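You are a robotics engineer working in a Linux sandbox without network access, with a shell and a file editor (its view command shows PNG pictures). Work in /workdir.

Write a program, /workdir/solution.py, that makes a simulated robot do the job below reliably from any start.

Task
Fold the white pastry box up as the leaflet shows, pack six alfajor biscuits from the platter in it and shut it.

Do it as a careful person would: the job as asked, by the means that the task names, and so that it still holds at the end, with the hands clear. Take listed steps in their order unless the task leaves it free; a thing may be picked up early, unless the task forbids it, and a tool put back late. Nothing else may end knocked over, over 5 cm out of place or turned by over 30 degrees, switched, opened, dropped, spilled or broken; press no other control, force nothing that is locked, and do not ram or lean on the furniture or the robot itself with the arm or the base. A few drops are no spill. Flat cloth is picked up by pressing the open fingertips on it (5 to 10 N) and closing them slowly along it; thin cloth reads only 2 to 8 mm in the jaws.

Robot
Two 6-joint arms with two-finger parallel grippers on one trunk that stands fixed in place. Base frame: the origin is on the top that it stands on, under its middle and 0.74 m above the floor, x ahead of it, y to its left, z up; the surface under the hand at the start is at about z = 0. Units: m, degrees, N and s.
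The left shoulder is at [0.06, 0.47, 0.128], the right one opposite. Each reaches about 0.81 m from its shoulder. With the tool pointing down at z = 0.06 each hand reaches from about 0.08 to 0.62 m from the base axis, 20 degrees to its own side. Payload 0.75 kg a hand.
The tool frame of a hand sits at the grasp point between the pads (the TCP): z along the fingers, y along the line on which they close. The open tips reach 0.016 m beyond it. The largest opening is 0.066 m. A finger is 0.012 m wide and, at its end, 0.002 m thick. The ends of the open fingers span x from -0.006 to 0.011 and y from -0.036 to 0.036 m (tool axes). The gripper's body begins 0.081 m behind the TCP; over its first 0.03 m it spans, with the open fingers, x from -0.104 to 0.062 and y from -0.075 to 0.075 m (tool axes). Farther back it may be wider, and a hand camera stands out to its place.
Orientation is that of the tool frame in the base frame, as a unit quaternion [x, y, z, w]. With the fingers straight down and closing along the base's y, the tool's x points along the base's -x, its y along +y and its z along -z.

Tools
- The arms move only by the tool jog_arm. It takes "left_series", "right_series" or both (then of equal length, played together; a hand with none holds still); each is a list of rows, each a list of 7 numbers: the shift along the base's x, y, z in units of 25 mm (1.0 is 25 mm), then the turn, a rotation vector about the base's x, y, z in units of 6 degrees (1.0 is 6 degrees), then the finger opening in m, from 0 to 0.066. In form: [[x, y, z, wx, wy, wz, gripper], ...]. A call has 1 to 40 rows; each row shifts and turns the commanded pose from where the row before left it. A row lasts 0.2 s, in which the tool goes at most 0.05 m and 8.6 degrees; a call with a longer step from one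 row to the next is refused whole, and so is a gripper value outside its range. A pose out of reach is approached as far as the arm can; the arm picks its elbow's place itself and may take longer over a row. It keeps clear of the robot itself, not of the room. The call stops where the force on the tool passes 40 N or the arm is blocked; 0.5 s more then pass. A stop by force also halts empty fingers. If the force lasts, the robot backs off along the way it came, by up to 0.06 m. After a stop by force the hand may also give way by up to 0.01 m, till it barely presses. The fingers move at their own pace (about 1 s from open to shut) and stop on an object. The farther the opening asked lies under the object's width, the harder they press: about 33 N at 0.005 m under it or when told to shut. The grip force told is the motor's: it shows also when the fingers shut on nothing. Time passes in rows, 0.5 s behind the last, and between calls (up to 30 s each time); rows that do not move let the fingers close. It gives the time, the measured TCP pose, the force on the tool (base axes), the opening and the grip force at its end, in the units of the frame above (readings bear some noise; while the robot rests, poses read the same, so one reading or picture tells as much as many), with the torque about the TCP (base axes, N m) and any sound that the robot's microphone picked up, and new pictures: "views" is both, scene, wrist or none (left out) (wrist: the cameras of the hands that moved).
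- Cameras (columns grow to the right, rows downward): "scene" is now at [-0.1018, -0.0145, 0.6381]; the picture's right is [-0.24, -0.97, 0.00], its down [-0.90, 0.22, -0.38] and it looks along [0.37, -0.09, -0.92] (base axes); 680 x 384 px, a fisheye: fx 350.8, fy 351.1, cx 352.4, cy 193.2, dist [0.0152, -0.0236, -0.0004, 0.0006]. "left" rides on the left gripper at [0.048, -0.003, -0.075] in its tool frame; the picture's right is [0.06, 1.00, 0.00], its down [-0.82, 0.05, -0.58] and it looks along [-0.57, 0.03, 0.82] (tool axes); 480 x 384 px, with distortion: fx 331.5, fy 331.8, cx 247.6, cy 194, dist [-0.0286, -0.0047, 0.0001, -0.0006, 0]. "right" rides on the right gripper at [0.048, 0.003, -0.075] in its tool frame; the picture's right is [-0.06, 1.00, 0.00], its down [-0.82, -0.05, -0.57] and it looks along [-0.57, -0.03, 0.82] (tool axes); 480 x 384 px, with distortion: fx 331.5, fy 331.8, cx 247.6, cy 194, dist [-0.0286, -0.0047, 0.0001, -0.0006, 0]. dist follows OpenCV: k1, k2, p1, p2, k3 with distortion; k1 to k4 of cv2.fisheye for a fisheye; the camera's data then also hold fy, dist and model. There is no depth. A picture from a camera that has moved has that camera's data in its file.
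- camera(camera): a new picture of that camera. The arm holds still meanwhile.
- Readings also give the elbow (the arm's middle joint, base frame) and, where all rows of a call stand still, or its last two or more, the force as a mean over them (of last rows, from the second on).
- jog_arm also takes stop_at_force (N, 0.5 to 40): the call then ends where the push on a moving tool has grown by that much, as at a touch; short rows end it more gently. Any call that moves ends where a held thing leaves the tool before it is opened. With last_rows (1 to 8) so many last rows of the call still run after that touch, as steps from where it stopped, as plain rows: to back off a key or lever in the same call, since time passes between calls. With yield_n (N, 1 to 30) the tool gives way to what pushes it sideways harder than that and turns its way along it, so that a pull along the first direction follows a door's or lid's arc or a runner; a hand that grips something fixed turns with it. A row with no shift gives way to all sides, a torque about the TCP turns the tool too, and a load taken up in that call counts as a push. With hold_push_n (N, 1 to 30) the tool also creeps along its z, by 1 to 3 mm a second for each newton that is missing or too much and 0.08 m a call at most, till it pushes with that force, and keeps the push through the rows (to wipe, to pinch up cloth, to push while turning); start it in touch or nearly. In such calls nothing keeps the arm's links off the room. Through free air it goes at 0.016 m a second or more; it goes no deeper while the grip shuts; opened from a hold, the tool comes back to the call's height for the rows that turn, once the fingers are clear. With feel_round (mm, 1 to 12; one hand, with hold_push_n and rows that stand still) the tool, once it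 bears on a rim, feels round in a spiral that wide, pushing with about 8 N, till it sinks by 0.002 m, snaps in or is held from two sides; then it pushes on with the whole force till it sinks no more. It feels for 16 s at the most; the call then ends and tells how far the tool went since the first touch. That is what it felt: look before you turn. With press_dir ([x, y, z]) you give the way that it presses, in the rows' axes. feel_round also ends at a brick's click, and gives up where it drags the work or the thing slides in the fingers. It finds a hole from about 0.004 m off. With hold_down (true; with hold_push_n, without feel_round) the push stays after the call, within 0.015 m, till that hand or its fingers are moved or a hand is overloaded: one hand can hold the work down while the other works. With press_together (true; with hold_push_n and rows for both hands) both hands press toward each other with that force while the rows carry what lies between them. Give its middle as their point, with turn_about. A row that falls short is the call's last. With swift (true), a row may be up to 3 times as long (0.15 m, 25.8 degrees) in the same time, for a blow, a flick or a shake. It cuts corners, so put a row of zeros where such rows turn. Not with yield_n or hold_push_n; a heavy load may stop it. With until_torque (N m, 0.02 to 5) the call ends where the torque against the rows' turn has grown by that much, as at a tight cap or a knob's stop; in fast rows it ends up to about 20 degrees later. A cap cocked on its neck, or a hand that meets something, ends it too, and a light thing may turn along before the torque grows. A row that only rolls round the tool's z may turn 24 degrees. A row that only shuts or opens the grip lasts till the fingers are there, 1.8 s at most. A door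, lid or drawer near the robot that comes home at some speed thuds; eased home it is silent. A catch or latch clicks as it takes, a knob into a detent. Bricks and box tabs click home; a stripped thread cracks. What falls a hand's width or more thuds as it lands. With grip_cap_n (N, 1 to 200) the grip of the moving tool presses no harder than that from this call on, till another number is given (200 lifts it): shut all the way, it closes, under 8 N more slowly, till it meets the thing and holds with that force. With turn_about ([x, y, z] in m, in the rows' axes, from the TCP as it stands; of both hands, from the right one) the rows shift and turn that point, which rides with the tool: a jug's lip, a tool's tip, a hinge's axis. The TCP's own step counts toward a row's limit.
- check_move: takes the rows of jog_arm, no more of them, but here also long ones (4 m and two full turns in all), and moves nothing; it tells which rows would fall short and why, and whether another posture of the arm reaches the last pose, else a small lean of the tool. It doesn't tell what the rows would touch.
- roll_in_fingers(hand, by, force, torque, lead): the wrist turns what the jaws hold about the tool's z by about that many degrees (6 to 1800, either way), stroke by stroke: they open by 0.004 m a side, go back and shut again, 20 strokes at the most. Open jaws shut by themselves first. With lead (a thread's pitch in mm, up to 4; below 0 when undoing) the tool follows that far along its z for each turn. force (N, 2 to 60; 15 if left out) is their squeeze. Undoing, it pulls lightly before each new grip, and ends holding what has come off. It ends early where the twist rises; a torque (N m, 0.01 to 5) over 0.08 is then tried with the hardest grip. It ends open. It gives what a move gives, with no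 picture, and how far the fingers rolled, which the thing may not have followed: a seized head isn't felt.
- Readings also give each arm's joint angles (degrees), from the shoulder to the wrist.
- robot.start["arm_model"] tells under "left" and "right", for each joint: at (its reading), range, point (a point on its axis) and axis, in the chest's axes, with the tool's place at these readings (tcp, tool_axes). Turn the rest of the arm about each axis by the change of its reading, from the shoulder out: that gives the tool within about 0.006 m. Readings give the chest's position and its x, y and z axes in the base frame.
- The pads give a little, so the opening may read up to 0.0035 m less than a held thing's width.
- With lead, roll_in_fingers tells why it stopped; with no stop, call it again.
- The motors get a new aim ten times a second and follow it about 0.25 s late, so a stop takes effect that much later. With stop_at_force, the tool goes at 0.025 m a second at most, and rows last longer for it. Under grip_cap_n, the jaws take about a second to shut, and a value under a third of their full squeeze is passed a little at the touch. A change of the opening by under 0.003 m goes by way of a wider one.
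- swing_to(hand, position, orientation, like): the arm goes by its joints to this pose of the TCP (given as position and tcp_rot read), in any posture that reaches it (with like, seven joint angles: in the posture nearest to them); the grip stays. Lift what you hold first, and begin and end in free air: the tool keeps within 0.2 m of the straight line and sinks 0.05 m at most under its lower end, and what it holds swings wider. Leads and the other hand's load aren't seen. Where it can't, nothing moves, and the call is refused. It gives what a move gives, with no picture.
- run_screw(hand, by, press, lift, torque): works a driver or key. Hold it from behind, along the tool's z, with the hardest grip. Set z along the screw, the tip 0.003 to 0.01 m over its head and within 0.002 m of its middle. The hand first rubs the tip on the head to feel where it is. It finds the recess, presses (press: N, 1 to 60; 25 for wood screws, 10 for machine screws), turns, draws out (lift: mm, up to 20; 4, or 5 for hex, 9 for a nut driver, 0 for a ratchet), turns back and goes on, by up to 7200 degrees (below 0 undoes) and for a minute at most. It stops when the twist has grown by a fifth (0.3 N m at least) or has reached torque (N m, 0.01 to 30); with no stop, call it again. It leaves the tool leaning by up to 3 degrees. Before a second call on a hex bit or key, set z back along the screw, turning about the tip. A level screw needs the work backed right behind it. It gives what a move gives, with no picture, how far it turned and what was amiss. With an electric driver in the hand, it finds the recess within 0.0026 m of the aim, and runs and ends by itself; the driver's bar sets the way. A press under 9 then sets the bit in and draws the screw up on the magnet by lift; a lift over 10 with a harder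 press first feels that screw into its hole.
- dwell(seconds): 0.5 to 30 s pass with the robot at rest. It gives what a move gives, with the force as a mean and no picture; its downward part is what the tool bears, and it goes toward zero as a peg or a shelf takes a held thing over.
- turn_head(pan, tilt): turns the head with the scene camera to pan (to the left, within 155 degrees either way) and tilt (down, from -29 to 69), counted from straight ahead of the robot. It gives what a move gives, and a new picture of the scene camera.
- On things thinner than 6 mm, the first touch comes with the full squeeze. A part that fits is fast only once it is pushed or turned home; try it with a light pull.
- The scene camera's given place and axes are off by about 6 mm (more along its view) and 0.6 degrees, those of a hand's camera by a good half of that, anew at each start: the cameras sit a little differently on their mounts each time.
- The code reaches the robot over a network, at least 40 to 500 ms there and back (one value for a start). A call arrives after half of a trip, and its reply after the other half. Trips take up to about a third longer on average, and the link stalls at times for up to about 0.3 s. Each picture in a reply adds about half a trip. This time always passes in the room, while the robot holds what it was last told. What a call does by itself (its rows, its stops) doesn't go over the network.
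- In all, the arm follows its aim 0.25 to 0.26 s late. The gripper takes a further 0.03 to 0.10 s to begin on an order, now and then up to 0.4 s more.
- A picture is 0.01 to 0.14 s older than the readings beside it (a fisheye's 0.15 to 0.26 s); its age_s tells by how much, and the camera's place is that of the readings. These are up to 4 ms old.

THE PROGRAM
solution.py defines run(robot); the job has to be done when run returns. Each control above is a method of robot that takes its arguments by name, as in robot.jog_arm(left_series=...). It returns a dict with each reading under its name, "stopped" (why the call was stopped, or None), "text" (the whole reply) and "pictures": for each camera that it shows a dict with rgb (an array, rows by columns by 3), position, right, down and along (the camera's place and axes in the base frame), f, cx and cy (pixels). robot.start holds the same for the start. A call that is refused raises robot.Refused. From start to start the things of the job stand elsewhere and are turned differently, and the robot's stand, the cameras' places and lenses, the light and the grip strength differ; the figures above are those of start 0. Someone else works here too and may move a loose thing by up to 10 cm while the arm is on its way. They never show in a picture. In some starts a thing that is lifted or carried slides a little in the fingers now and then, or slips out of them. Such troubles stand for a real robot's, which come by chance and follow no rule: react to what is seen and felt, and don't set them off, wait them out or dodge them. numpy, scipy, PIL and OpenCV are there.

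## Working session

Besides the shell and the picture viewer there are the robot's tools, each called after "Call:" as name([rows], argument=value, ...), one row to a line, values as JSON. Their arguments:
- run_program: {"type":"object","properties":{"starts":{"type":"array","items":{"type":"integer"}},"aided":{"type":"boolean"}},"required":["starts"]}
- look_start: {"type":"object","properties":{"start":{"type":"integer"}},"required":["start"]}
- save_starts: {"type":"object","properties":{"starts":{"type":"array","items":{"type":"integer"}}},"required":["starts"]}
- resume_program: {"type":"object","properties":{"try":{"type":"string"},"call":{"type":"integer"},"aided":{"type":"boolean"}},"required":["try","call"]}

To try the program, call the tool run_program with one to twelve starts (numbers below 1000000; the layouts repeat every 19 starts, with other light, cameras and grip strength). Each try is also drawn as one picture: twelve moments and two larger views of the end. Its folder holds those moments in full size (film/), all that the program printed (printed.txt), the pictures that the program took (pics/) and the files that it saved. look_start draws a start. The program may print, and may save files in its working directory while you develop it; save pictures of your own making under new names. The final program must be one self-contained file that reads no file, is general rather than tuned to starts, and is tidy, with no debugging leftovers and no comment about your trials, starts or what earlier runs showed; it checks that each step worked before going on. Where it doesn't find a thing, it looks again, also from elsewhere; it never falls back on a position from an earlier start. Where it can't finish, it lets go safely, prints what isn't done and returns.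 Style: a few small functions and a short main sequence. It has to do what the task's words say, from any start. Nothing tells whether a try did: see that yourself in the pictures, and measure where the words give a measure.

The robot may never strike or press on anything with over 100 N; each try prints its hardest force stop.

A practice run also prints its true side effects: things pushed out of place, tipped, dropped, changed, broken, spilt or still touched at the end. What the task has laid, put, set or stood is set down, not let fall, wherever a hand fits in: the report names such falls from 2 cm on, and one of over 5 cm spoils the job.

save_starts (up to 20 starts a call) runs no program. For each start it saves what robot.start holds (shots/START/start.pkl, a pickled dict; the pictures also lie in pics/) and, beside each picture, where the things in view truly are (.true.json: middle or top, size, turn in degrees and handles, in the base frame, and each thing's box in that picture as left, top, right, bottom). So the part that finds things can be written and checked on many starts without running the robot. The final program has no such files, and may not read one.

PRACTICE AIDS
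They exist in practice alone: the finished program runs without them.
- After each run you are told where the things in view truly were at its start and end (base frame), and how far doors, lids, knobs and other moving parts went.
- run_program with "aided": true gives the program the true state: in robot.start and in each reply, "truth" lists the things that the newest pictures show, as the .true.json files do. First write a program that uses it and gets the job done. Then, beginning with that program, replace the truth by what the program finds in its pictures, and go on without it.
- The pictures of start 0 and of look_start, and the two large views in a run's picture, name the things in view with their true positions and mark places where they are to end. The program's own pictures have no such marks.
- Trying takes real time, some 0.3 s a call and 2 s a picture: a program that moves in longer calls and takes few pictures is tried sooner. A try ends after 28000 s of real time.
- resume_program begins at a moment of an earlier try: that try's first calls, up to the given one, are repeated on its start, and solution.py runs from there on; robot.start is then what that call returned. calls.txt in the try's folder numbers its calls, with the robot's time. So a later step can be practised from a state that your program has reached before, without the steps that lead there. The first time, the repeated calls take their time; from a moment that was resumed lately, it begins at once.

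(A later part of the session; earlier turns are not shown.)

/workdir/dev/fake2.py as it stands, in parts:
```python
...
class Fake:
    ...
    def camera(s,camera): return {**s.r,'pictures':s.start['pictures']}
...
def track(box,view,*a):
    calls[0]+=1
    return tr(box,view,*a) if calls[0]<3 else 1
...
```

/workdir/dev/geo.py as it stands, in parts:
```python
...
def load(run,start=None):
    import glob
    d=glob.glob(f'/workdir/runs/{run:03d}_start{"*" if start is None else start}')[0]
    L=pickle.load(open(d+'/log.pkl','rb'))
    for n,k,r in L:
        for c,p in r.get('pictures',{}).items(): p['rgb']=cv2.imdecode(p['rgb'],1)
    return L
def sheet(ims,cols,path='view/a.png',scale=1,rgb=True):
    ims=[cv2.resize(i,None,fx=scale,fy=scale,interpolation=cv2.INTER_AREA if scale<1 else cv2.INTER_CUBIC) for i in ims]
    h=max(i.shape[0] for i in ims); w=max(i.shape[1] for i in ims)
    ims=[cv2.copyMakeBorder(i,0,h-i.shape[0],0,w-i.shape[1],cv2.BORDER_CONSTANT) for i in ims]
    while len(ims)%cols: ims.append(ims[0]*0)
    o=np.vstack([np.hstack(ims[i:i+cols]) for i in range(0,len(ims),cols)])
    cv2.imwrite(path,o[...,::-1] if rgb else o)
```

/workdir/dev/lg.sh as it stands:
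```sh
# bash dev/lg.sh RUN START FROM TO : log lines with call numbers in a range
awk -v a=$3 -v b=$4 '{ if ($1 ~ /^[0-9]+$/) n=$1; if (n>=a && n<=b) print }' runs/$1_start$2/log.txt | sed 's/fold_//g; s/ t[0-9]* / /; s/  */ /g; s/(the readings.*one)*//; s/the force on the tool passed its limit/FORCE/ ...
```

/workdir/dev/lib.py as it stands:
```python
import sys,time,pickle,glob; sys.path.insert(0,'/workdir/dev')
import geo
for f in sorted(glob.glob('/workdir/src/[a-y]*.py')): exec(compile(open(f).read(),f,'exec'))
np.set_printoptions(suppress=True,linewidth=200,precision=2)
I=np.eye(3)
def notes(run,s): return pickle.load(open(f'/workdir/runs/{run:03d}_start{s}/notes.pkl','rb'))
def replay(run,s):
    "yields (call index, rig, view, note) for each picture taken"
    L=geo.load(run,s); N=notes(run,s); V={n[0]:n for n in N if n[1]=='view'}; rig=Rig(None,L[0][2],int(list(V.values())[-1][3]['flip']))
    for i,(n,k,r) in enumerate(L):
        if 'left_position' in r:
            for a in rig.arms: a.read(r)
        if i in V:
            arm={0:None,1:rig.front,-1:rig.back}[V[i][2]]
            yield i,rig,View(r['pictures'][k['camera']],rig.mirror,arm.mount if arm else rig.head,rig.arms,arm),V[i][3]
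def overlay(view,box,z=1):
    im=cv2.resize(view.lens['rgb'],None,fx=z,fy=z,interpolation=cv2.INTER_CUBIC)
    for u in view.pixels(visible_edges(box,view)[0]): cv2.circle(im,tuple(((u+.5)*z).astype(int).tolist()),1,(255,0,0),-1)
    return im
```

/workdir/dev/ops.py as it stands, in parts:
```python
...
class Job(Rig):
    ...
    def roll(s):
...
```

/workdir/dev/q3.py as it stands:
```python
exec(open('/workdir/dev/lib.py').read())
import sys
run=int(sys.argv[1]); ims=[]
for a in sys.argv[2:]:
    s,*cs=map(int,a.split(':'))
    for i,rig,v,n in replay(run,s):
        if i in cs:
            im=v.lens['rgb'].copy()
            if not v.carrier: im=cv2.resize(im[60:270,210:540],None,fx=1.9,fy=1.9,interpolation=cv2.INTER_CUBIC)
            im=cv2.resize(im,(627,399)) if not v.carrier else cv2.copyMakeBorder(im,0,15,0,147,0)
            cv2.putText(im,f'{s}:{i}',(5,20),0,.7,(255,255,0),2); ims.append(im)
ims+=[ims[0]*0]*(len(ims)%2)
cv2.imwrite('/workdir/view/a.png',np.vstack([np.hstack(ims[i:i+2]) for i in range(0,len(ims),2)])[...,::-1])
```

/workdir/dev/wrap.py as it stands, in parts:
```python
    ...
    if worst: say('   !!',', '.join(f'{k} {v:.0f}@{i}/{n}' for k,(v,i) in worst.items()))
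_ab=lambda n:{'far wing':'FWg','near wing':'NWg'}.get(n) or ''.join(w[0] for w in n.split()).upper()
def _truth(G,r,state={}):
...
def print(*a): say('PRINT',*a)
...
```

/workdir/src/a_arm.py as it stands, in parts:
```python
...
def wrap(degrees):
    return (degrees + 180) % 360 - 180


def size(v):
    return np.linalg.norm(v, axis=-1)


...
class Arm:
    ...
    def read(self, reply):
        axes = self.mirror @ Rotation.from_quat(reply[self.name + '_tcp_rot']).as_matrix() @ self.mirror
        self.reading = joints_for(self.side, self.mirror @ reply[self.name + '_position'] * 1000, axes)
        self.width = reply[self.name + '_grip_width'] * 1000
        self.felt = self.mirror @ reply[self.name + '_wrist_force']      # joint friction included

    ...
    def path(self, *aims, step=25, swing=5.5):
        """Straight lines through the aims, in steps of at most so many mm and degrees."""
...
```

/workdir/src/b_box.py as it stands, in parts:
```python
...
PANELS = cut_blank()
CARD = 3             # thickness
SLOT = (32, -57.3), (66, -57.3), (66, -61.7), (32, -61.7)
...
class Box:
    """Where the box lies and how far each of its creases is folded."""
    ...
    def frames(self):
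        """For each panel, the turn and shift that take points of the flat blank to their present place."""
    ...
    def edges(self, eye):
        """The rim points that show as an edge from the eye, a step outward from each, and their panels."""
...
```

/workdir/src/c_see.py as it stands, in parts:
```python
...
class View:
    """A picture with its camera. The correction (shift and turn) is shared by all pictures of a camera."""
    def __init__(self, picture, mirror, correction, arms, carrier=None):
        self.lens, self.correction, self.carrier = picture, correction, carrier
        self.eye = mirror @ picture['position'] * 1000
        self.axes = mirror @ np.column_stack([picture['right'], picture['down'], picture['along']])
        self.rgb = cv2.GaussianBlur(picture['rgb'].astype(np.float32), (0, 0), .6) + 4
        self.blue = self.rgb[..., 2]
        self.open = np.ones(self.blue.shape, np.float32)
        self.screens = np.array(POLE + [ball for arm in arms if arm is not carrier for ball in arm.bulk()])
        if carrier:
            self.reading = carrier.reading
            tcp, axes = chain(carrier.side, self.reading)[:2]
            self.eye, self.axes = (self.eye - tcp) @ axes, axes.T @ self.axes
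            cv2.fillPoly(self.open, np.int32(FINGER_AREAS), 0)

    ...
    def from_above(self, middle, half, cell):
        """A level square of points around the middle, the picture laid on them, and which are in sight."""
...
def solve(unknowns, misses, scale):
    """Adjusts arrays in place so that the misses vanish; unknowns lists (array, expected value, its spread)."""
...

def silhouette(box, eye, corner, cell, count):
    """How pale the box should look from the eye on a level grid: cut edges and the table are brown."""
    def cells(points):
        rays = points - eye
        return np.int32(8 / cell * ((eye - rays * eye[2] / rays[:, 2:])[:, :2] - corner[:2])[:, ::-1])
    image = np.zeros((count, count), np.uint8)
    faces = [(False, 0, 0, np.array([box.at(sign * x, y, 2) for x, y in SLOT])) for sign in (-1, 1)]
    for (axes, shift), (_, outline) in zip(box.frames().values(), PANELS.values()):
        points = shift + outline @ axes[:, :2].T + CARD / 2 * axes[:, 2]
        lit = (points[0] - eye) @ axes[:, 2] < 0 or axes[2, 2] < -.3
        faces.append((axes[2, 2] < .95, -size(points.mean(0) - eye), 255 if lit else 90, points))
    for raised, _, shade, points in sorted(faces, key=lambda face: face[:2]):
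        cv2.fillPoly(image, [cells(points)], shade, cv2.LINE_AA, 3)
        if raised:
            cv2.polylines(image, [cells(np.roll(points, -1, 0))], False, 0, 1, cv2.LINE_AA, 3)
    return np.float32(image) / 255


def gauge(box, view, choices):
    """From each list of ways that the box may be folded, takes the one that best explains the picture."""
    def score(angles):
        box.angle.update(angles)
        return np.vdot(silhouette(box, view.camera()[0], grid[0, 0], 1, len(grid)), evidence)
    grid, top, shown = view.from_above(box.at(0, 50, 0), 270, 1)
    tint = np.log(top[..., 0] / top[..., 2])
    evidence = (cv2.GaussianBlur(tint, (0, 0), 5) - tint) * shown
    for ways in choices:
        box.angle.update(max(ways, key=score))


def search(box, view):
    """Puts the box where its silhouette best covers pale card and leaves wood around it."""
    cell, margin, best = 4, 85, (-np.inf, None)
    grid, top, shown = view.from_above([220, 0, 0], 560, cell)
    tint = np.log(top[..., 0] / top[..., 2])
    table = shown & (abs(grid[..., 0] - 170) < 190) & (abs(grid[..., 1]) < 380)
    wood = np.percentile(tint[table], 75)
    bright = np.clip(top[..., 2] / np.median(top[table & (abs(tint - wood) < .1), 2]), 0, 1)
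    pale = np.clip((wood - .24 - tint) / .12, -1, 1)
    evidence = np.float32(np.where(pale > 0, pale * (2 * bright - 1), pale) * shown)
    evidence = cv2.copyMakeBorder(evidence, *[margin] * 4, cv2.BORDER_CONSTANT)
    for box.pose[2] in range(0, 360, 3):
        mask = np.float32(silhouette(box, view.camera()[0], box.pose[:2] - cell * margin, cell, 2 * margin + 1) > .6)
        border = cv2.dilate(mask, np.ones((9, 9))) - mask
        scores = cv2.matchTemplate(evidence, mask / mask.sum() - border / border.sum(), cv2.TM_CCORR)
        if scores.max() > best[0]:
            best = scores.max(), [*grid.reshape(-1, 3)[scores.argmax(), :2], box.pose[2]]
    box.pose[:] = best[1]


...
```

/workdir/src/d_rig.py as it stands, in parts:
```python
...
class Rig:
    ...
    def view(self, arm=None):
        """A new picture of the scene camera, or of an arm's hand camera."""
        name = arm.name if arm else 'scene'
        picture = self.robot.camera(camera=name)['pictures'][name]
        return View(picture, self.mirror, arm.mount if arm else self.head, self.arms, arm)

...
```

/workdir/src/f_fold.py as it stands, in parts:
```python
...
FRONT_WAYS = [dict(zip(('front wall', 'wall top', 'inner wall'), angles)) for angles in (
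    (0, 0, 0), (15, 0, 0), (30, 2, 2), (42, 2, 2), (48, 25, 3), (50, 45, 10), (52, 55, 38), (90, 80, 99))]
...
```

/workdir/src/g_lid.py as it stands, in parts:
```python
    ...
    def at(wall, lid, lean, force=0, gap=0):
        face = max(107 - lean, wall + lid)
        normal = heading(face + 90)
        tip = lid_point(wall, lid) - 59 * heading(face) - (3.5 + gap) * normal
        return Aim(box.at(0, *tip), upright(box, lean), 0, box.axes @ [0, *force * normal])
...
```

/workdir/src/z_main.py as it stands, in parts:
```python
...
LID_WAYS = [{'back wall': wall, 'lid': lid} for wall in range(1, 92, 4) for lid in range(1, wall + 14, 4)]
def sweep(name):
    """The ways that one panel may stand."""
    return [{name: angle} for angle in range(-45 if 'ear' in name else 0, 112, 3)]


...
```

View /workdir/view/a.png

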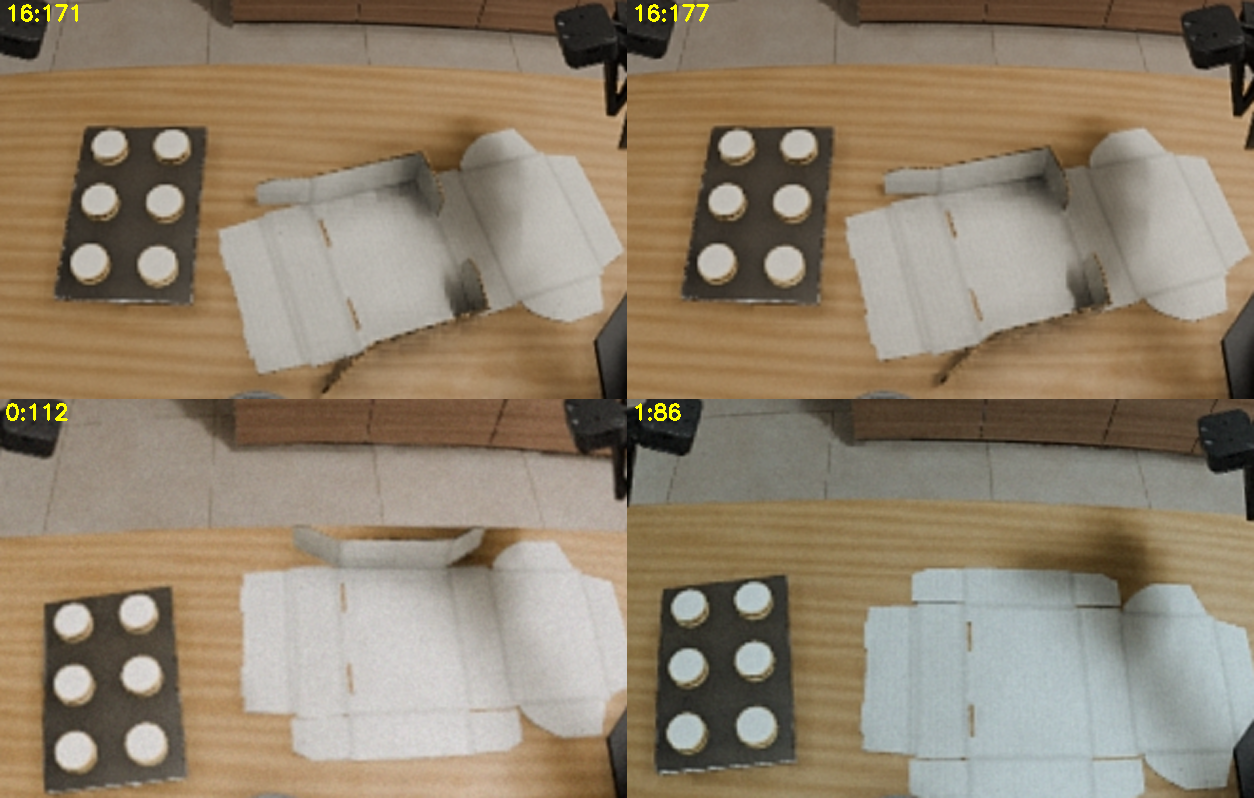

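```bash
cd /workdir; grep " box (" runs/053_start0/log.txt | tail -4 | cut -c1-100;  grep -n "## raise_back" -A22 runs/053_start4/log.txt | head -24| sed 's/raise_back>*//g; s/ t[0-9]* / /; s/  */ /g; s/^[0-9]*-//' | cut -c1-130; grep "## raise_back" -A14 runs/053_start18/log.txt | head -15| sed 's/raise_back>*//g; s/ t[0-9]* / /; s/  */ /g' | cut -c1-130;  grep "## raise_back" -A26 runs/053_start14/log.txt | sed 's/raise_back>*//g; s/ t[0-9]* / /; s/  */ /g' | cut -c1-130
```

```text
128    box (228 -142 181) moved (2.8 -0.4 0.5) err (-6.3 2.4 -0.2) share 0.80 NS 69/84
140    box (228 -143 181) moved (0.8 -1.2 0.1) err (-5.7 2.2 -0.3) share 0.77 NS 69/89
152    box (228 -143 181) moved (-0.4 -0.1 0.0) err (-5.9 2.1 -0.1) share 0.77 NS 69/92
164    box (228 -143 181) moved (0.1 0.1 0.1) err (-5.6 2.1 -0.3) share 0.77 NS 69/93
310:## 0
310 hold>over F(229 -17 10) e(-0.8 0.7 -0.4) f(1 -2 5) g0 | 
311 hold F(229 -17 3) e(-2.3 -0.5 1.1) f(1 -4 20) g0 | FW=90
312 hold F(229 -17 3) e(-2.4 -0.5 0.9) f(2 -6 28) g0 | 
313 lift_lid>over K(247 -297 37) e(-1.0 -1.8 -0.3) f(1 0 4) g26 | WT=85
314 lift_lid K(245 -276 16) e(-0.7 -1.6 -1.8) f(2 -2 4) g26 | 
315 lift_lid K(245 -276 16) e(-1.3 -1.2 -2.6) f(0 0 4) g2 | F=44
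316 lift_lid K(245 -266 62) e(-0.8 -1.5 -2.5) f(-1 -3 -6) g2 | L=8 F=43
317 lift_lid K(243 -245 105) e(-0.2 -2.9 -4.4) f(-6 -9 -3) g2 | L=14 F=41
318 lift_lid K(241 -213 141) e(0.4 -2.3 -2.0) f(-5 -9 -4) g2 | L=17 F=38
319 lift_lid K(239 -174 167) e(0.7 0.8 -1.4) f(-7 -10 -2) g2 | L=26 F=34
320 lift_lid K(244 -251 94) e(0.2 1.0 1.1) f(5 2 3) g2 | L=17 F=42
321 lift_lid K(244 -261 124) e(-0.0 2.2 0.3) f(-1 2 -7) g26 | 
322 over K(244 -257 135) e(0.0 -0.1 0.1) f(7 5 2) g0 | 
323 K(241 -216 23) e(-0.6 0.6 -0.2) f(-1 -2 -6) g0 | L=4
324 K(240 -192 58) e(-1.6 0.8 -2.1) f(-1 -1 -7) g0 | L=6 F=44
325 K(238 -165 86) e(-0.1 0.8 -0.1) f(1 -3 -5) g0 | L=8 F=57
326 K(237 -143 101) e(0.0 2.2 0.5) f(1 -3 -5) g0 | L=13
327 K(235 -116 112) e(-0.2 1.9 -1.5) f(-2 -8 1) g0 | L=18
328 K(233 -91 115) e(-0.7 0.2 -1.2) f(-5 -10 1) g0 | NBE=86
329 K(233 -80 114) e(-0.9 1.2 -0.8) f(-3 -10 2) g0 | 
330 K(240 -194 55) e(0.7 1.7 -1.3) f(2 2 5) g0 | L=6 F=54
331 K(245 -277 110) e(1.1 0.6 -0.9) f(1 0 -7) g0 | 
-
## 0
289 hold>over F(231 -13 10) e(-0.0 -2.7 -2.4) f(1 -1 4) g0 | 
290 hold F(231 -13 3) e(-2.1 -2.2 0.8) f(0 -2 16) g0 | 
291 hold F(231 -13 3) e(-2.2 -2.2 0.7) f(0 -5 22) g0 | 
292 hold F(231 -13 3) e(-2.3 -2.1 0.5) f(0 -5 26) g0 | 
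293 lift_lid>over K(257 -293 37) e(-1.0 -3.4 -4.7) f(1 0 3) g26 | 
294 lift_lid K(255 -272 16) e(-1.6 -0.9 -0.3) f(3 -1 5) g26 | 
295 lift_lid K(255 -272 16) e(-1.9 -0.5 -1.9) f(3 0 3) g2 | F=45
296 lift_lid K(254 -262 62) e(-2.0 -0.5 -1.6) f(1 -2 -8) g2 | L=8 F=42
297 lift_lid K(252 -241 105) e(-1.4 -1.2 -2.6) f(-6 -7 -3) g2 | L=12 F=40
298 lift_lid K(249 -209 141) e(-0.7 -1.9 -2.6) f(-7 -9 -2) g2 | L=14 F=39
299 lift_lid K(246 -170 167) e(-0.1 -1.3 -1.3) f(-5 -10 -2) g2 | F=37
300 lift_lid K(253 -247 94) e(-0.5 0.3 0.4) f(8 5 1) g2 | L=3 F=45
301 lift_lid K(254 -257 124) e(-0.1 0.2 -0.4) f(0 1 -6) g26 | F=46
302 over K(253 -253 135) e(0.1 0.8 0.0) f(6 4 2) g0 | 
## 0
245 hold>over F(235 -23 10) e(-1.0 1.6 0.0) f(1 -3 4) g0 | 
246 hold F(235 -23 3) e(-0.4 -0.3 1.2) f(2 -2 18) g0 | 
247 hold F(235 -23 3) e(-0.5 -0.4 1.1) f(5 -7 27) g0 | 
248 lift_lid>over K(272 -299 39) e(-0.0 -1.0 -0.3) f(0 0 5) g26 | 
249 lift_lid K(269 -279 16) e(-0.5 -0.2 -0.6) f(1 -1 5) g26 | 
250 lift_lid K(269 -279 16) e(-0.7 0.5 -1.5) f(0 1 3) g2 | F=48
251 lift_lid K(268 -270 63) e(-0.5 -0.1 -1.9) f(2 0 -8) g2 | L=8 F=45
252 lift_lid K(265 -248 105) e(-0.5 -0.9 -2.1) f(-5 -4 -4) g2 | L=12 F=43
253 lift_lid K(261 -217 141) e(0.2 -1.6 -1.2) f(-4 -8 -1) g2 | L=13
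254 lift_lid K(256 -178 167) e(0.6 -2.0 -0.1) f(-4 -12 -0) g2 | L=14 F=42
255 lift_lid K(266 -255 94) e(-0.1 -0.3 -0.6) f(5 6 -1) g2 | L=5 F=48
256 lift_lid K(267 -263 125) e(0.4 0.0 -1.1) f(0 1 -6) g26 | F=47
257 over K(267 -262 135) e(0.3 -0.3 -0.1) f(8 5 1) g0 | 
258 K(262 -221 23) e(1.0 -0.8 -0.1) f(0 -7 -3) g0 | 
259 K(258 -197 58) e(-0.3 0.8 -0.9) f(0 0 -7) g0 | L=6
260 K(255 -170 86) e(-0.3 0.8 -1.0) f(0 0 -7) g0 | L=9
261 K(252 -148 101) e(-0.2 0.6 -1.2) f(2 -2 -8) g0 | L=10
262 K(248 -121 112) e(-0.1 1.5 0.4) f(-3 -6 -2) g0 | BW=73
263 K(245 -97 115) e(-0.7 1.8 -0.7) f(-4 -6 2) g0 | BW=86
264 K(243 -85 114) e(-1.1 1.6 -1.0) f(-4 -8 1) g0 | L=12 BW=90
265 K(259 -199 55) e(-1.3 0.9 -0.3) f(0 2 3) g0 | L=3
266 K(270 -282 110) e(-0.3 1.2 -0.1) f(2 1 -6) g0 | FBE=87
267 lift F(235 -23 72) e(0.4 -0.2 -1.9) f(0 1 -6) g0 K(270 -282 110) e(-0.3 1.2 0.5) f(1 1 -5) g0 | 
268 park F(280 280 150) e(0.3 -0.7 1.5) f(6 -7 2) g40 K(280 -370 150) e(0.7 0.9 0.0) f(1 1 -4) g40 | 
269 box (236 -29 187) moved (-0.3 -0.3 -0.2) err (-0.5 3.9 -0.4) share 0.63 BW 33/90 L 9/3
## fill_beds 0
```

```bash
cd /workdir; ls runs/053_start18/film | tr '\n' ' '; grep -E " box \(" runs/053_start18/log.txt | tail -6 | cut -c1-110; python3 - <<'E'
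import sys; sys.path.insert(0,'dev'); import geo
L=geo.load(53,18)
for i in (295,297,299,301,305,309):
    print(i,[(x['name'][17:],round(x.get('now',0)),x.get('tilt'),[round(v*1000) for v in x['centre']]) for x in L[i][2]['truth'] if x['name'][17:] in('','back wall','lid','lid flap')])
E
python3 dev/q3.py 53 18:288:314 4:334 0:128
```

```text
00_0s.png 01_71s.png 02_146s.png 03_269s.png 04_429s.png 05_525s.png 06_594s.png 07_669s.png 08_754s.png 09_816s.png 10_860s.png 11_872s.png 251    box (193 -29 181) moved (1.6 -1.7 0.3) err (-2.7 6.6 0.7) share 0.45 NWg 90/91
259    box (231 -25 182) moved (-3.9 -2.6 -6.2) err (-1.6 6.0 0.4) share 0.44
267    box (235 -24 184) moved (0.0 -1.6 -4.2) err (-1.0 6.1 0.3) share 0.43
288    box (232 -19 185) moved (-3.3 4.4 1.6) err (-3.3 7.1 0.9) share 0.34 F 45/47
318    box (231 -18 184) moved (-0.8 0.8 -1.0) err (-4.1 6.7 -0.1) share 0.36 BW 21/-0 L 25/-2
339    box (230 -18 184) moved (-1.1 0.0 -0.5) err (-5.2 6.3 -0.5) share 0.36 BW 29/-0 L 17/-2
295 [('', 0, 0, [235, 26, 1]), ('', 0, 0, [140, -201, 17]), ('', 0, 0, [223, -138, 17]), ('', 0, 0, [149, -128, 17]), ('', 0, 0, [75, -118, 17]), ('', 0, 0, [214, -211, 17]), ('', 0, 0, [65, -192, 17]), ('lid flap', 45, None, [255, 279, 17]), ('lid', 0, None, [249, 204, 2])]
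297 [('', 0, 0, [235, 26, 1]), ('', 0, 0, [140, -201, 17]), ('', 0, 0, [223, -138, 17]), ('', 0, 0, [149, -128, 17]), ('', 0, 0, [75, -118, 17]), ('', 0, 0, [214, -211, 17]), ('', 0, 0, [65, -192, 17]), ('lid flap', 40, None, [253, 247, 107]), ('lid', 12, None, [248, 190, 54])]
299 [('', 0, 0, [235, 26, 1]), ('', 0, 0, [140, -201, 17]), ('', 0, 0, [223, -138, 17]), ('', 0, 0, [149, -128, 17]), ('', 0, 0, [75, -118, 17]), ('', 0, 0, [214, -211, 17]), ('', 0, 0, [65, -192, 17]), ('lid flap', 37, None, [247, 174, 171]), ('lid', 14, None, [245, 151, 95])]
301 [('', 0, 0, [235, 25, 1]), ('', 0, 0, [140, -201, 17]), ('', 0, 0, [223, -138, 17]), ('', 0, 0, [149, -128, 17]), ('', 0, 0, [75, -118, 17]), ('', 0, 0, [214, -211, 17]), ('', 0, 0, [65, -192, 17]), ('lid flap', 46, None, [255, 265, 72])]
305 [('', 0, 0, [235, 25, 1]), ('', 0, 0, [140, -201, 17]), ('', 0, 0, [223, -138, 17]), ('', 0, 0, [149, -128, 17]), ('', 0, 0, [75, -118, 17]), ('', 0, 0, [214, -211, 17]), ('', 0, 0, [65, -192, 17]), ('lid', -3, None, [250, 202, 12])]
309 [('', 0, 0, [235, 25, 1]), ('', 0, 0, [140, -201, 17]), ('', 0, 0, [223, -138, 17]), ('', 0, 0, [149, -128, 17]), ('', 0, 0, [75, -118, 17]), ('', 0, 0, [214, -211, 17]), ('', 0, 0, [65, -192, 17])]
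```

View /workdir/view/a.png

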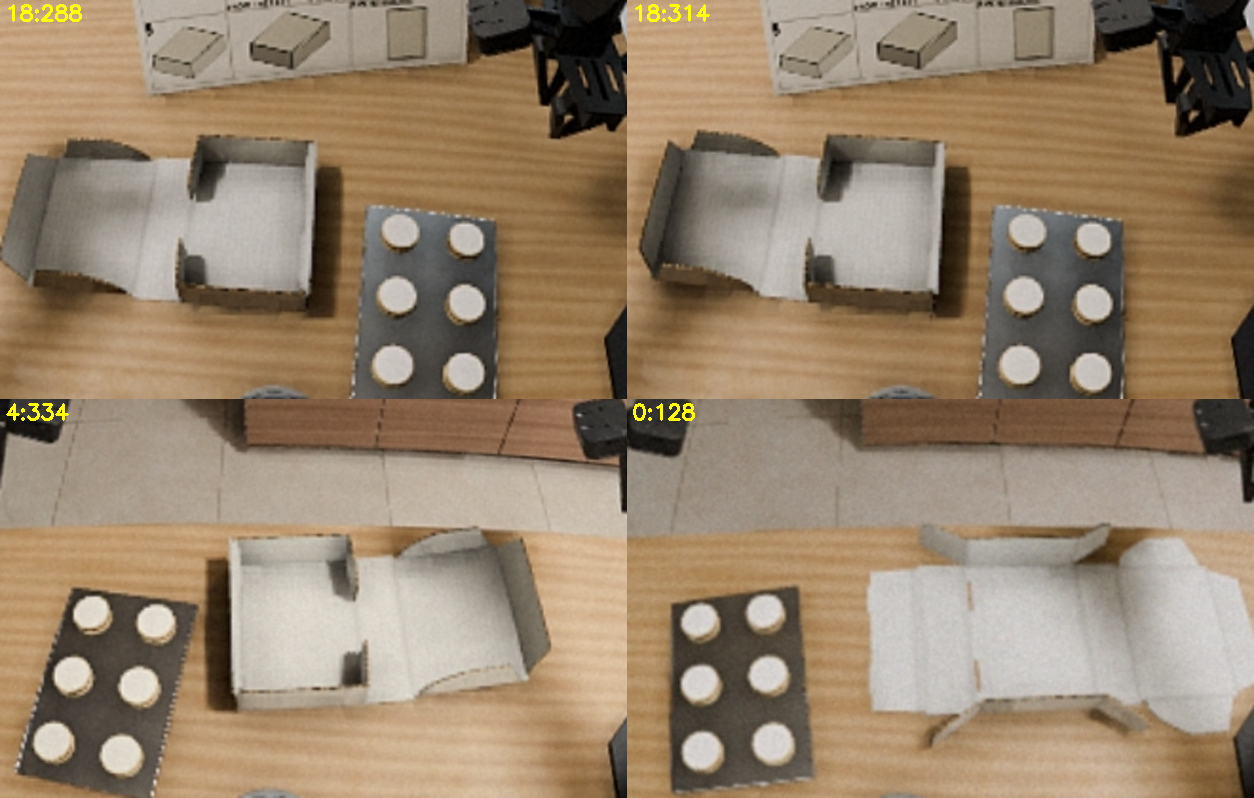

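```bash
cd /workdir; python3 - <<'E'
import sys; sys.path.insert(0,'dev'); import geo, numpy as np
for s,rng in ((18,range(299,312)),(4,range(319,333)),(14,range(254,262)),(8,range(0,0))):
  L=geo.load(53,s); print('start',s)
  for i in rng:
    T={x['name'][17:]:x for x in L[i][2].get('truth',[]) if x['name'].startswith('white')}
    o=''
    if 'lid' in T: o+=' BW %.0f L %.0f'%(np.degrees(np.arcsin(np.clip((T['lid']['pivot'][2]-.0015)/.05,-1,1))),T['lid']['now'])
    if 'lid flap' in T: o+=' end z %.0f F %.0f'%(T['lid flap']['pivot'][2]*1000,T['lid flap']['now'])
    if 'back wall' in T: o+=' bw %.0f'%T['back wall']['now']
    print(i,o,[round(T[k]['now']) for k in T if 'back ear' in k],end=' |')
  print()
E
bash dev/lg.sh 053 18 302 306; grep " box (" runs/053_start18/log.txt | cut -c1-100 | sed 's/moved ([^)]*)//' | awk '{printf "%s:%s%s%s %s; ", $1,$7,$8,$9,$11}'
```

```text
start 18
299  BW 50 L 14 end z 150 F 37 [] |300  BW 24 L 3 end z 80 F 45 [] |301  end z 54 F 46 [86] |302  end z 54 F 46 [86] |303  BW 2 L -2 end z 1 F 151 [] |304  BW 6 L -3 end z 17 F 80 [] |305  BW 6 L -3 [86] |306  [86, 86] |307  [86, 86] |308  [86, 86] |309  [86, 86] |310  BW 6 L -3 end z 17 F 80 [] |311  end z 17 F 80 [86] |
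start 4
319  BW 42 L 26 end z 149 F 34 [] |320  BW 14 L 17 end z 79 F 42 [] |321  end z 65 F 42 [86] |322  end z 65 F 42 [86] |323  BW 2 L 4 end z 15 F 42 [] |324  BW 6 L 6 end z 32 F 44 [] |325  BW 6 L 8 end z 37 F 57 [] |326  BW 9 L 13 [86] |327  BW 12 L 18 [86] |328  [86, 86] |329  [86, 86] |330  BW 6 L 6 end z 33 F 54 [] |331  end z 33 F 54 [86] |332  end z 34 F 54 [86] |
start 14
254  BW 49 L 14 end z 149 F 42 [] |255  BW 23 L 5 end z 77 F 48 [] |256  end z 56 F 47 [86] |257  end z 56 F 47 [86] |258  BW 22 L 5 end z 75 F 47 [] |259  BW 33 L 6 end z 109 F 47 [] |260  BW 45 L 9 end z 136 F 47 [] |261  BW 58 L 10 end z 157 F 47 [] |
start 8

302 raise_back>over K(253 -253 135) e(0.1 0.8 0.0) f(6 4 2) g0 | 
303 raise_back K(249 -212 23) e(0.6 -0.0 -1.6) f(-1 -3 -4) g0 | L=-2 F=151
304 raise_back K(247 -188 58) e(-1.3 0.7 0.4) f(0 -1 -7) g0 | L=-3 F=80
305 raise_back K(245 -161 86) e(-0.5 0.3 0.1) f(1 -1 -5) g0 | 
306 raise_back K(243 -139 101) e(-0.6 1.0 0.5) f(1 -1 -6) g0 | FBE=86
3:(8.1-5.40.3) 0.73; 5:(7.85.3-0.2) 0.72; 20:(-3.13.20.2) 0.99; 26:(-2.24.00.1) 0.98; 32:(-1.64.80.2) 0.98; 38:(-1.15.00.2) 0.93; 77:(-0.85.60.3) 0.95; 93:(-0.86.20.4) 0.83; 100:(-1.05.90.2) 0.83; 106:(-1.15.80.3) 0.83; 122:(-1.06.00.3) 0.77; 138:(-0.66.10.1) 0.72; 149:(-0.96.30.3) 0.67; 159:(-1.16.10.2) 0.67; 168:(-1.56.50.4) 0.66; 177:(-1.56.10.3) 0.68; 184:(-1.06.40.1) 0.64; 205:(-1.95.50.5) 0.51; 212:(-2.25.70.6) 0.54; 218:(-2.46.40.6) 0.68; 233:(-2.06.50.6) 0.56; 251:(-2.76.60.7) 0.45; 259:(-1.66.00.4) 0.44; 267:(-1.06.10.3) 0.43; 288:(-3.37.10.9) 0.34; 318:(-4.16.7-0.1) 0.36; 339:(-5.26.3-0.5) 0.36; 
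```

```bash
cd /workdir; cat > dev/ds.py <<'E'
"dataset of scene pictures with the belief before them and the truth: python3 dev/ds.py RUN..."
exec(open('/workdir/dev/lib.py').read())
import re,os
_ab=lambda n:{'far wing':'FWg','near wing':'NWg'}.get(n) or ''.join(w[0] for w in n.split()).upper()
for run in map(int,sys.argv[1:]):
  D=[]
  for d in sorted(glob.glob(f'/workdir/runs/{run:03d}_start*')):
    s=int(d.split('start')[1]); L=geo.load(run,s); act={}; cur=''
    for l in open(d+'/log.txt'):
        if l.startswith('##'): cur=l[3:].strip()
        elif ' box (' in l: act[int(l.split()[0])]=(cur,[float(x) for x in re.search(r'box \((.*?)\)',l)[1].split()]); cur=''
    for i,rig,v,n in replay(run,s):
        if v.carrier or i not in act or i<8: continue
        T=dict(n['truth']); t={x['name'][17:]:x for x in L[i][2].get('truth',[]) if x['name'].startswith('white')}
        if 'lid' in t and 'back wall' not in t: T['back wall']=np.degrees(np.arcsin(np.clip((t['lid']['pivot'][2]-.0015)/.05,-1,1)))
        p=dict(v.lens); p['rgb']=cv2.imencode('.png',p['rgb'])[1]
        D.append(dict(run=run,s=s,i=i,act=act[i][0],after=np.array(act[i][1]),pic=p,screens=v.screens,note=n,truth=T))
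  pickle.dump(D,open(f'/workdir/dev/D{run}.pkl','wb')); print(run,len(D))
E
python3 dev/ds.py 53; cat >> dev/lib.py <<'E'
def dataset(*runs): return [d for r in runs for d in pickle.load(open(f'/workdir/dev/D{r}.pkl','rb'))]
def setup(d,true=False):
    p=dict(d['pic']); p['rgb']=cv2.imdecode(p['rgb'],1); n=d['note']
    v=View(p,np.diag([1.,n['flip'],1]),n['head'],[]); v.screens=d['screens']
    b=Box(d['after'] if true else n['pose']); b.angle.update({k:x for k,x in d['truth'].items() if k in PANELS} if true else n['angle']); return v,b
E
cat > dev/q4.py <<'E'
exec(open('/workdir/dev/lib.py').read())
ims=[]
for d in dataset(53):
    if (d['s'],d['i']) in ((0,128),(18,288),(14,269),(4,334)):
        v,b=setup(d,True); track(b,v); grid,top,shown=v.from_above(b.at(0,50,0),240,1)
        tint=np.log(top[...,0]/top[...,2]); sil=silhouette(b,v.camera()[0],grid[0,0],1,len(grid))
        g=lambda x:cv2.cvtColor(np.uint8(np.clip(x,0,1)*255),cv2.COLOR_GRAY2RGB)
        ims+=[x[90:390][::-1,::-1] for x in (np.uint8(np.clip(top,0,255)),g(1-tint/np.percentile(tint,90)),g(sil))]
geo.sheet(ims,3,scale=.9)
E
python3 dev/q4.py
```

```text
53 259
```

View /workdir/view/a.png

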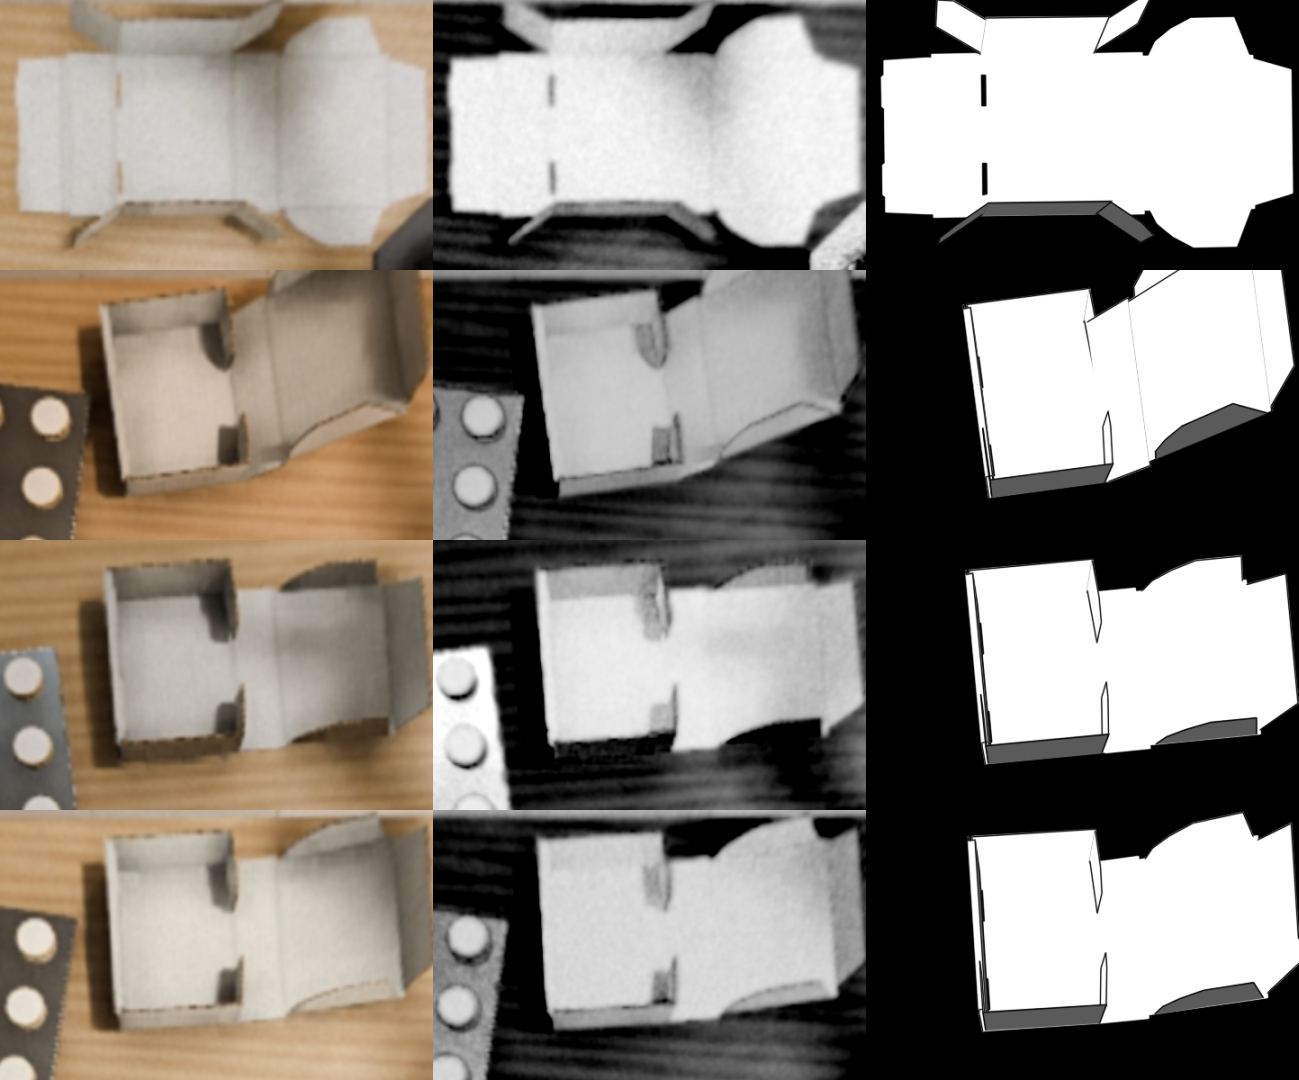

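```bash
cd /workdir; cat > dev/q5.py <<'E'
exec(open('/workdir/dev/lib.py').read())
D=[d for d in dataset(53) if d['note']['head'].any() and not(d['s']==13 and d['i']>230)]
last={}
for d in D: last[d['s']]=d['note']['head']
D=[d for d in D if (d['note']['head']==last[d['s']]).all()]
for k in (0,.5,.8,1):
    E={};S=[]
    for d in D:
        v,b=setup(d,True); v.blue=v.rgb[...,2]/v.rgb[...,0]**k
        if d['truth'].get('back wall',0)>60: continue
        b.pose+=[3,-3,1]; sh=track(b,v,(6,4,3,2,2)); e=b.pose-d['truth']['pose']; e[2]=wrap(e[2]); E.setdefault(d['s'],[]).append(e); S.append((sh,b.angle['front wall']>80,b.angle['flap']>30))
    R=np.vstack([np.array(e)-e[0] for e in E.values()]); S=np.array(S)
    print(k,'rms',np.sqrt((R**2).mean(0)),'max',abs(R).max(0),'mean',R.mean(0),'share',np.percentile(S[:,0],[0,5,50]),'late',np.percentile(S[S[:,2]>0,0],[0,50]))
E
python3 dev/q5.py
```

```text
0 rms [0.79 0.74 0.24] max [3.06 7.23 0.99] mean [-0.5  -0.07  0.08] share [0.34 0.51 0.7 ] late [0.34 0.61]
0.5 rms [0.81 0.6  0.23] max [3.14 2.   0.97] mean [-0.5  -0.    0.06] share [0.37 0.5  0.7 ] late [0.37 0.64]
0.8 rms [0.82 0.65 0.23] max [3.23 2.2  1.11] mean [-0.5   0.    0.05] share [0.41 0.49 0.7 ] late [0.42 0.64]
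1 rms [0.82 0.67 0.23] max [3.   2.39 1.08] mean [-0.51 -0.03  0.03] share [0.41 0.46 0.68] late [0.44 0.63]
```

```bash
cd /workdir; python3 - <<'E'
s=open('src/c_see.py').read()
s=s.replace("        self.blue = self.rgb[..., 2]\n","        self.pale = self.rgb[..., 2] / self.rgb[..., 0]**(0 if carrier else .5)     # card stands out from wood\n").replace('.blue','.pale')
a=s.index('def silhouette'); b=s.index('def search')
s=s[:a]+'''def silhouette(box, eye, corner, cell, count):
    """Where on a level grid the eye sees the box's lit faces and where its shaded ones. Cut edges are neither."""
    def cells(points):
        rays = points - eye
        return np.int32(8 / cell * ((eye - rays * eye[2] / rays[:, 2:])[:, :2] - corner[:2])[:, ::-1])
    image = np.zeros((count, count, 3), np.uint8)
    faces = [(False, 0, 0, np.array([box.at(sign * x, y, 2) for x, y in SLOT])) for sign in (-1, 1)]
    for (axes, shift), (_, outline) in zip(box.frames().values(), PANELS.values()):
        points = shift + outline @ axes[:, :2].T + CARD / 2 * axes[:, 2]
        lit = (points[0] - eye) @ axes[:, 2] < 0 or axes[2, 2] < -.3
        faces.append((axes[2, 2] < .95, -size(points.mean(0) - eye), (255, 0) if lit else (0, 255), points))
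    for raised, _, colour, points in sorted(faces, key=lambda face: face[:2]):
        cv2.fillPoly(image, [cells(points)], colour, cv2.LINE_AA, 3)
        if raised:
            cv2.polylines(image, [cells(np.roll(points, -1, 0))], False, 0, 1, cv2.LINE_AA, 3)
    return np.float32(image[..., :2]) / 255


def gauge(box, view, choices):
    """From each list of ways that the box may be folded, takes the one that best explains the picture's tint."""
    def detail(image):
        return (image - cv2.blur(image, (11, 11))).reshape(shown.size, -1) * shown.reshape(-1, 1)

    def score(angles):
        box.angle.update(angles)
        faces = detail(cv2.blur(silhouette(box, view.camera()[0], grid[0, 0], cell, len(grid)), (3, 3)))
        fit = faces.T @ evidence
        return np.vdot(fit, np.linalg.solve(faces.T @ faces + np.eye(2), fit))
    cell = 1.3
    grid, top, shown = view.from_above(box.at(0, 50, 0), 260, cell)
    evidence = detail(np.log(top[..., 2] / top[..., 0]))
    for ways in choices:
        box.angle.update(max(ways, key=score))


'''+s[b:]
s=s.replace("2 * margin + 1) > .6)","2 * margin + 1)[..., 0] > .6)")
open('src/c_see.py','w').write(s)
s=open('src/e_prep.py').read().replace('.blue','.pale'); open('src/e_prep.py','w').write(s)
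E
cat > dev/g3.py <<'E'
exec(open('/workdir/dev/lib.py').read()); exec(open('/workdir/src/z_main.py').read())
def choices_for(act):
    w=act.split() or ['']
    if w[0]=='fold_side': return [side_ways(w[1])]
    if w[0]=='fold_ear': return [sweep(w[1]+' side'),sweep(f'{w[1]} {w[2]} ear')]
    if w[0]=='square_sides': return [sweep('far side'),sweep('near side')]
    if w[0]=='fold_wing': return [sweep(w[1]+' wing')]
    if w[0]=='fold_flap': return [sweep('flap')]
    if w[0] in('fold_front','press_front'): return [FRONT_WAYS]
    if w[0] in('raise_back','shut_lid'): return [LID_WAYS]
def side_ways(side): return [{f'{side} side':a,f'{side} front ear':e,f'{side} back ear':e} for a in range(0,106,3) for e in [-np.interp(a,[62,84],[0,33])]]
E={}; t=time.time()
for d in dataset(*map(int,sys.argv[1:])):
    ch=choices_for(d['act'])
    if not ch or (d['s']==13 and d['i']>230 and d['run']==53): continue
    v,b=setup(d); track(b,v,(6,4,3,2,2))
    for _ in range(2): gauge(b,v,ch); sh=track(b,v,(4,3,2,2))
    for n in {n for w in ch for n in w[0]}:
        e=b.angle[n]-d['truth'].get(n,0); E.setdefault((d['act'].split()[0],n),[]).append(e)
        if abs(e)>7 and not('side' in d['act'] and 'ear' in n): print(d['s'],d['i'],d['act'],n,round(b.angle[n]),round(d['truth'].get(n,0)),round(sh,2))
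for k,e in sorted(E.items()): print(k,len(e),np.percentile(e,[0,50,100]).round())
print(time.time()-t)
E
python3 dev/g3.py 53
```

```text
12 185 fold_ear near front 0 near side 66 75 0.65
12 312 raise_back 0 lid 9 1 0.48
13 192 fold_front 0 wall top 80 70 0.51
13 192 fold_front 0 inner wall 99 109 0.51
13 199 press_front 0 wall top 80 70 0.5
13 199 press_front 0 inner wall 99 108 0.5
13 206 press_front 1 wall top 80 70 0.56
13 206 press_front 1 inner wall 99 108 0.56
13 213 press_front 2 wall top 80 70 0.55
13 213 press_front 2 inner wall 99 108 0.55
14 142 fold_ear near front 0 near side 66 75 0.79
16 165 fold_ear far front 0 far side 9 85 0.07
16 165 fold_ear far front 0 far front ear 15 -15 0.07
18 233 fold_wing far 0 far wing 99 92 0.58
18 318 raise_back 0 back wall 37 7 0.3
18 318 raise_back 0 lid 9 -2 0.3
18 339 raise_back 1 back wall 37 7 0.3
18 339 raise_back 1 lid 9 -2 0.3
4 182 fold_ear near back 0 near back ear 48 86 0.68
4 404 raise_back 1 back wall 25 35 0.47
4 404 raise_back 1 lid 29 10 0.47
4 502 shut_lid 0 back wall 89 82 0.35
4 502 shut_lid 0 lid 93 76 0.35
8 146 fold_ear near front 0 near side 66 75 0.73
8 226 fold_wing near 0 near wing 72 95 0.55
('fold_ear', 'far back ear') 12 [-1.  1.  7.]
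('fold_ear', 'far front ear') 8 [ 1.  3. 30.]
('fold_ear', 'far side') 20 [-76.   3.   5.]
('fold_ear', 'near back ear') 7 [-38.   0.   3.]
('fold_ear', 'near front ear') 8 [-2.  3.  4.]
('fold_ear', 'near side') 15 [-9. -1.  0.]
('fold_flap', 'flap') 7 [-5. -2.  1.]
('fold_front', 'front wall') 7 [0. 0. 0.]
('fold_front', 'inner wall') 7 [-10.  -2.   0.]
('fold_front', 'wall top') 7 [-0.  2. 10.]
('fold_side', 'far back ear') 20 [-1. -0.  5.]
('fold_side', 'far front ear') 20 [-1. -0.  5.]
('fold_side', 'far side') 20 [-4.  0.  3.]
('fold_side', 'near back ear') 20 [-2.  0.  6.]
('fold_side', 'near front ear') 20 [-2.  0.  6.]
('fold_side', 'near side') 20 [-3.  0.  6.]
('fold_wing', 'far wing') 6 [-2. -2.  7.]
('fold_wing', 'near wing') 6 [-23.  -1.  -1.]
('press_front', 'front wall') 9 [0. 0. 0.]
('press_front', 'inner wall') 9 [-9.  0.  4.]
('press_front', 'wall top') 9 [-4. -0. 10.]
('raise_back', 'back wall') 11 [-10.  -1.  30.]
('raise_back', 'lid') 11 [-4.  6. 19.]
('shut_lid', 'back wall') 6 [-5. -2.  7.]
('shut_lid', 'lid') 6 [-4. -0. 16.]
('square_sides', 'far side') 7 [1. 2. 5.]
('square_sides', 'near side') 7 [-3. -0.  3.]
108.17753219604492
```

```bash
cd /workdir; python3 - <<'E'
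s=open('src/c_see.py').read()
s=s.replace('''"""Where on a level grid the eye sees the box's lit faces and where its shaded ones. Cut edges are neither."""''','''"""Where on a level grid the eye sees the box's lit faces, its shaded faces and its raised edges."""''')
s=s.replace("False, 0, 1, cv2.LINE_AA, 3)","False, (0, 0, 255), 1, cv2.LINE_AA, 3)").replace("np.float32(image[..., :2]) / 255","np.float32(image) / 255").replace("np.eye(2), fit","np.eye(3), fit")
s=s.replace("evidence = detail(np.log(top[..., 2] / top[..., 0]))","evidence = detail(np.log(top) @ np.float32([[-1, 0], [0, LUM], [1, 0]]))")
open('src/c_see.py','w').write(s)
E
sed -i 's/^E={}; t=time.time()/import os; LUM=float(os.environ.get("LUM",0)); E={}; t=time.time()/; s/^for k,e in sorted(E.items()).*/print("median abs",np.median(np.abs(sum(E.values(),[]))),"mean",np.mean(np.minimum(10,np.abs(sum(E.values(),[])))))/; s/if abs(e)>7 and/if abs(e)>7 and d["s"]!=13 and/' dev/g3.py; export OMP_NUM_THREADS=1 OPENBLAS_NUM_THREADS=1; (LUM=0 python3 dev/g3.py 53 > /tmp/a.txt & LUM=.4 python3 dev/g3.py 53 > /tmp/b.txt; wait); cat /tmp/a.txt; echo; cat /tmp/b.txt
```

```text
12 185 fold_ear near front 0 near side 66 75 0.65
12 312 raise_back 0 lid 9 1 0.48
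12 370 shut_lid 0 lid 9 1 0.52
14 142 fold_ear near front 0 near side 66 75 0.79
16 165 fold_ear far front 0 far side 12 85 0.06
16 165 fold_ear far front 0 far front ear 27 -15 0.06
18 233 fold_wing far 0 far wing 102 92 0.52
18 318 raise_back 0 lid 9 -2 0.3
18 318 raise_back 0 back wall 37 7 0.3
18 339 raise_back 1 lid 9 -2 0.3
18 339 raise_back 1 back wall 37 7 0.3
4 191 fold_ear far front 0 far side 81 73 0.63
4 404 raise_back 1 lid 25 10 0.48
4 502 shut_lid 0 back wall 89 82 0.45
8 146 fold_ear near front 0 near side 66 75 0.73
median abs 1.3999999999999986 mean 2.3909917786782966
130.04514288902283

12 185 fold_ear near front 0 near side 66 75 0.65
12 312 raise_back 0 lid 9 1 0.48
14 142 fold_ear near front 0 near side 66 75 0.79
16 165 fold_ear far front 0 far front ear 27 -15 0.06
16 165 fold_ear far front 0 far side 12 85 0.06
18 233 fold_wing far 0 far wing 102 92 0.52
18 318 raise_back 0 lid 65 -2 0.28
18 318 raise_back 0 back wall 77 7 0.28
18 339 raise_back 1 lid 65 -2 0.28
18 339 raise_back 1 back wall 77 7 0.28
4 404 raise_back 1 lid 25 10 0.48
4 502 shut_lid 0 lid 93 76 0.43
8 146 fold_ear near front 0 near side 66 75 0.73
median abs 1.3999999999999986 mean 2.3736147294979686
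128.0459349155426
```

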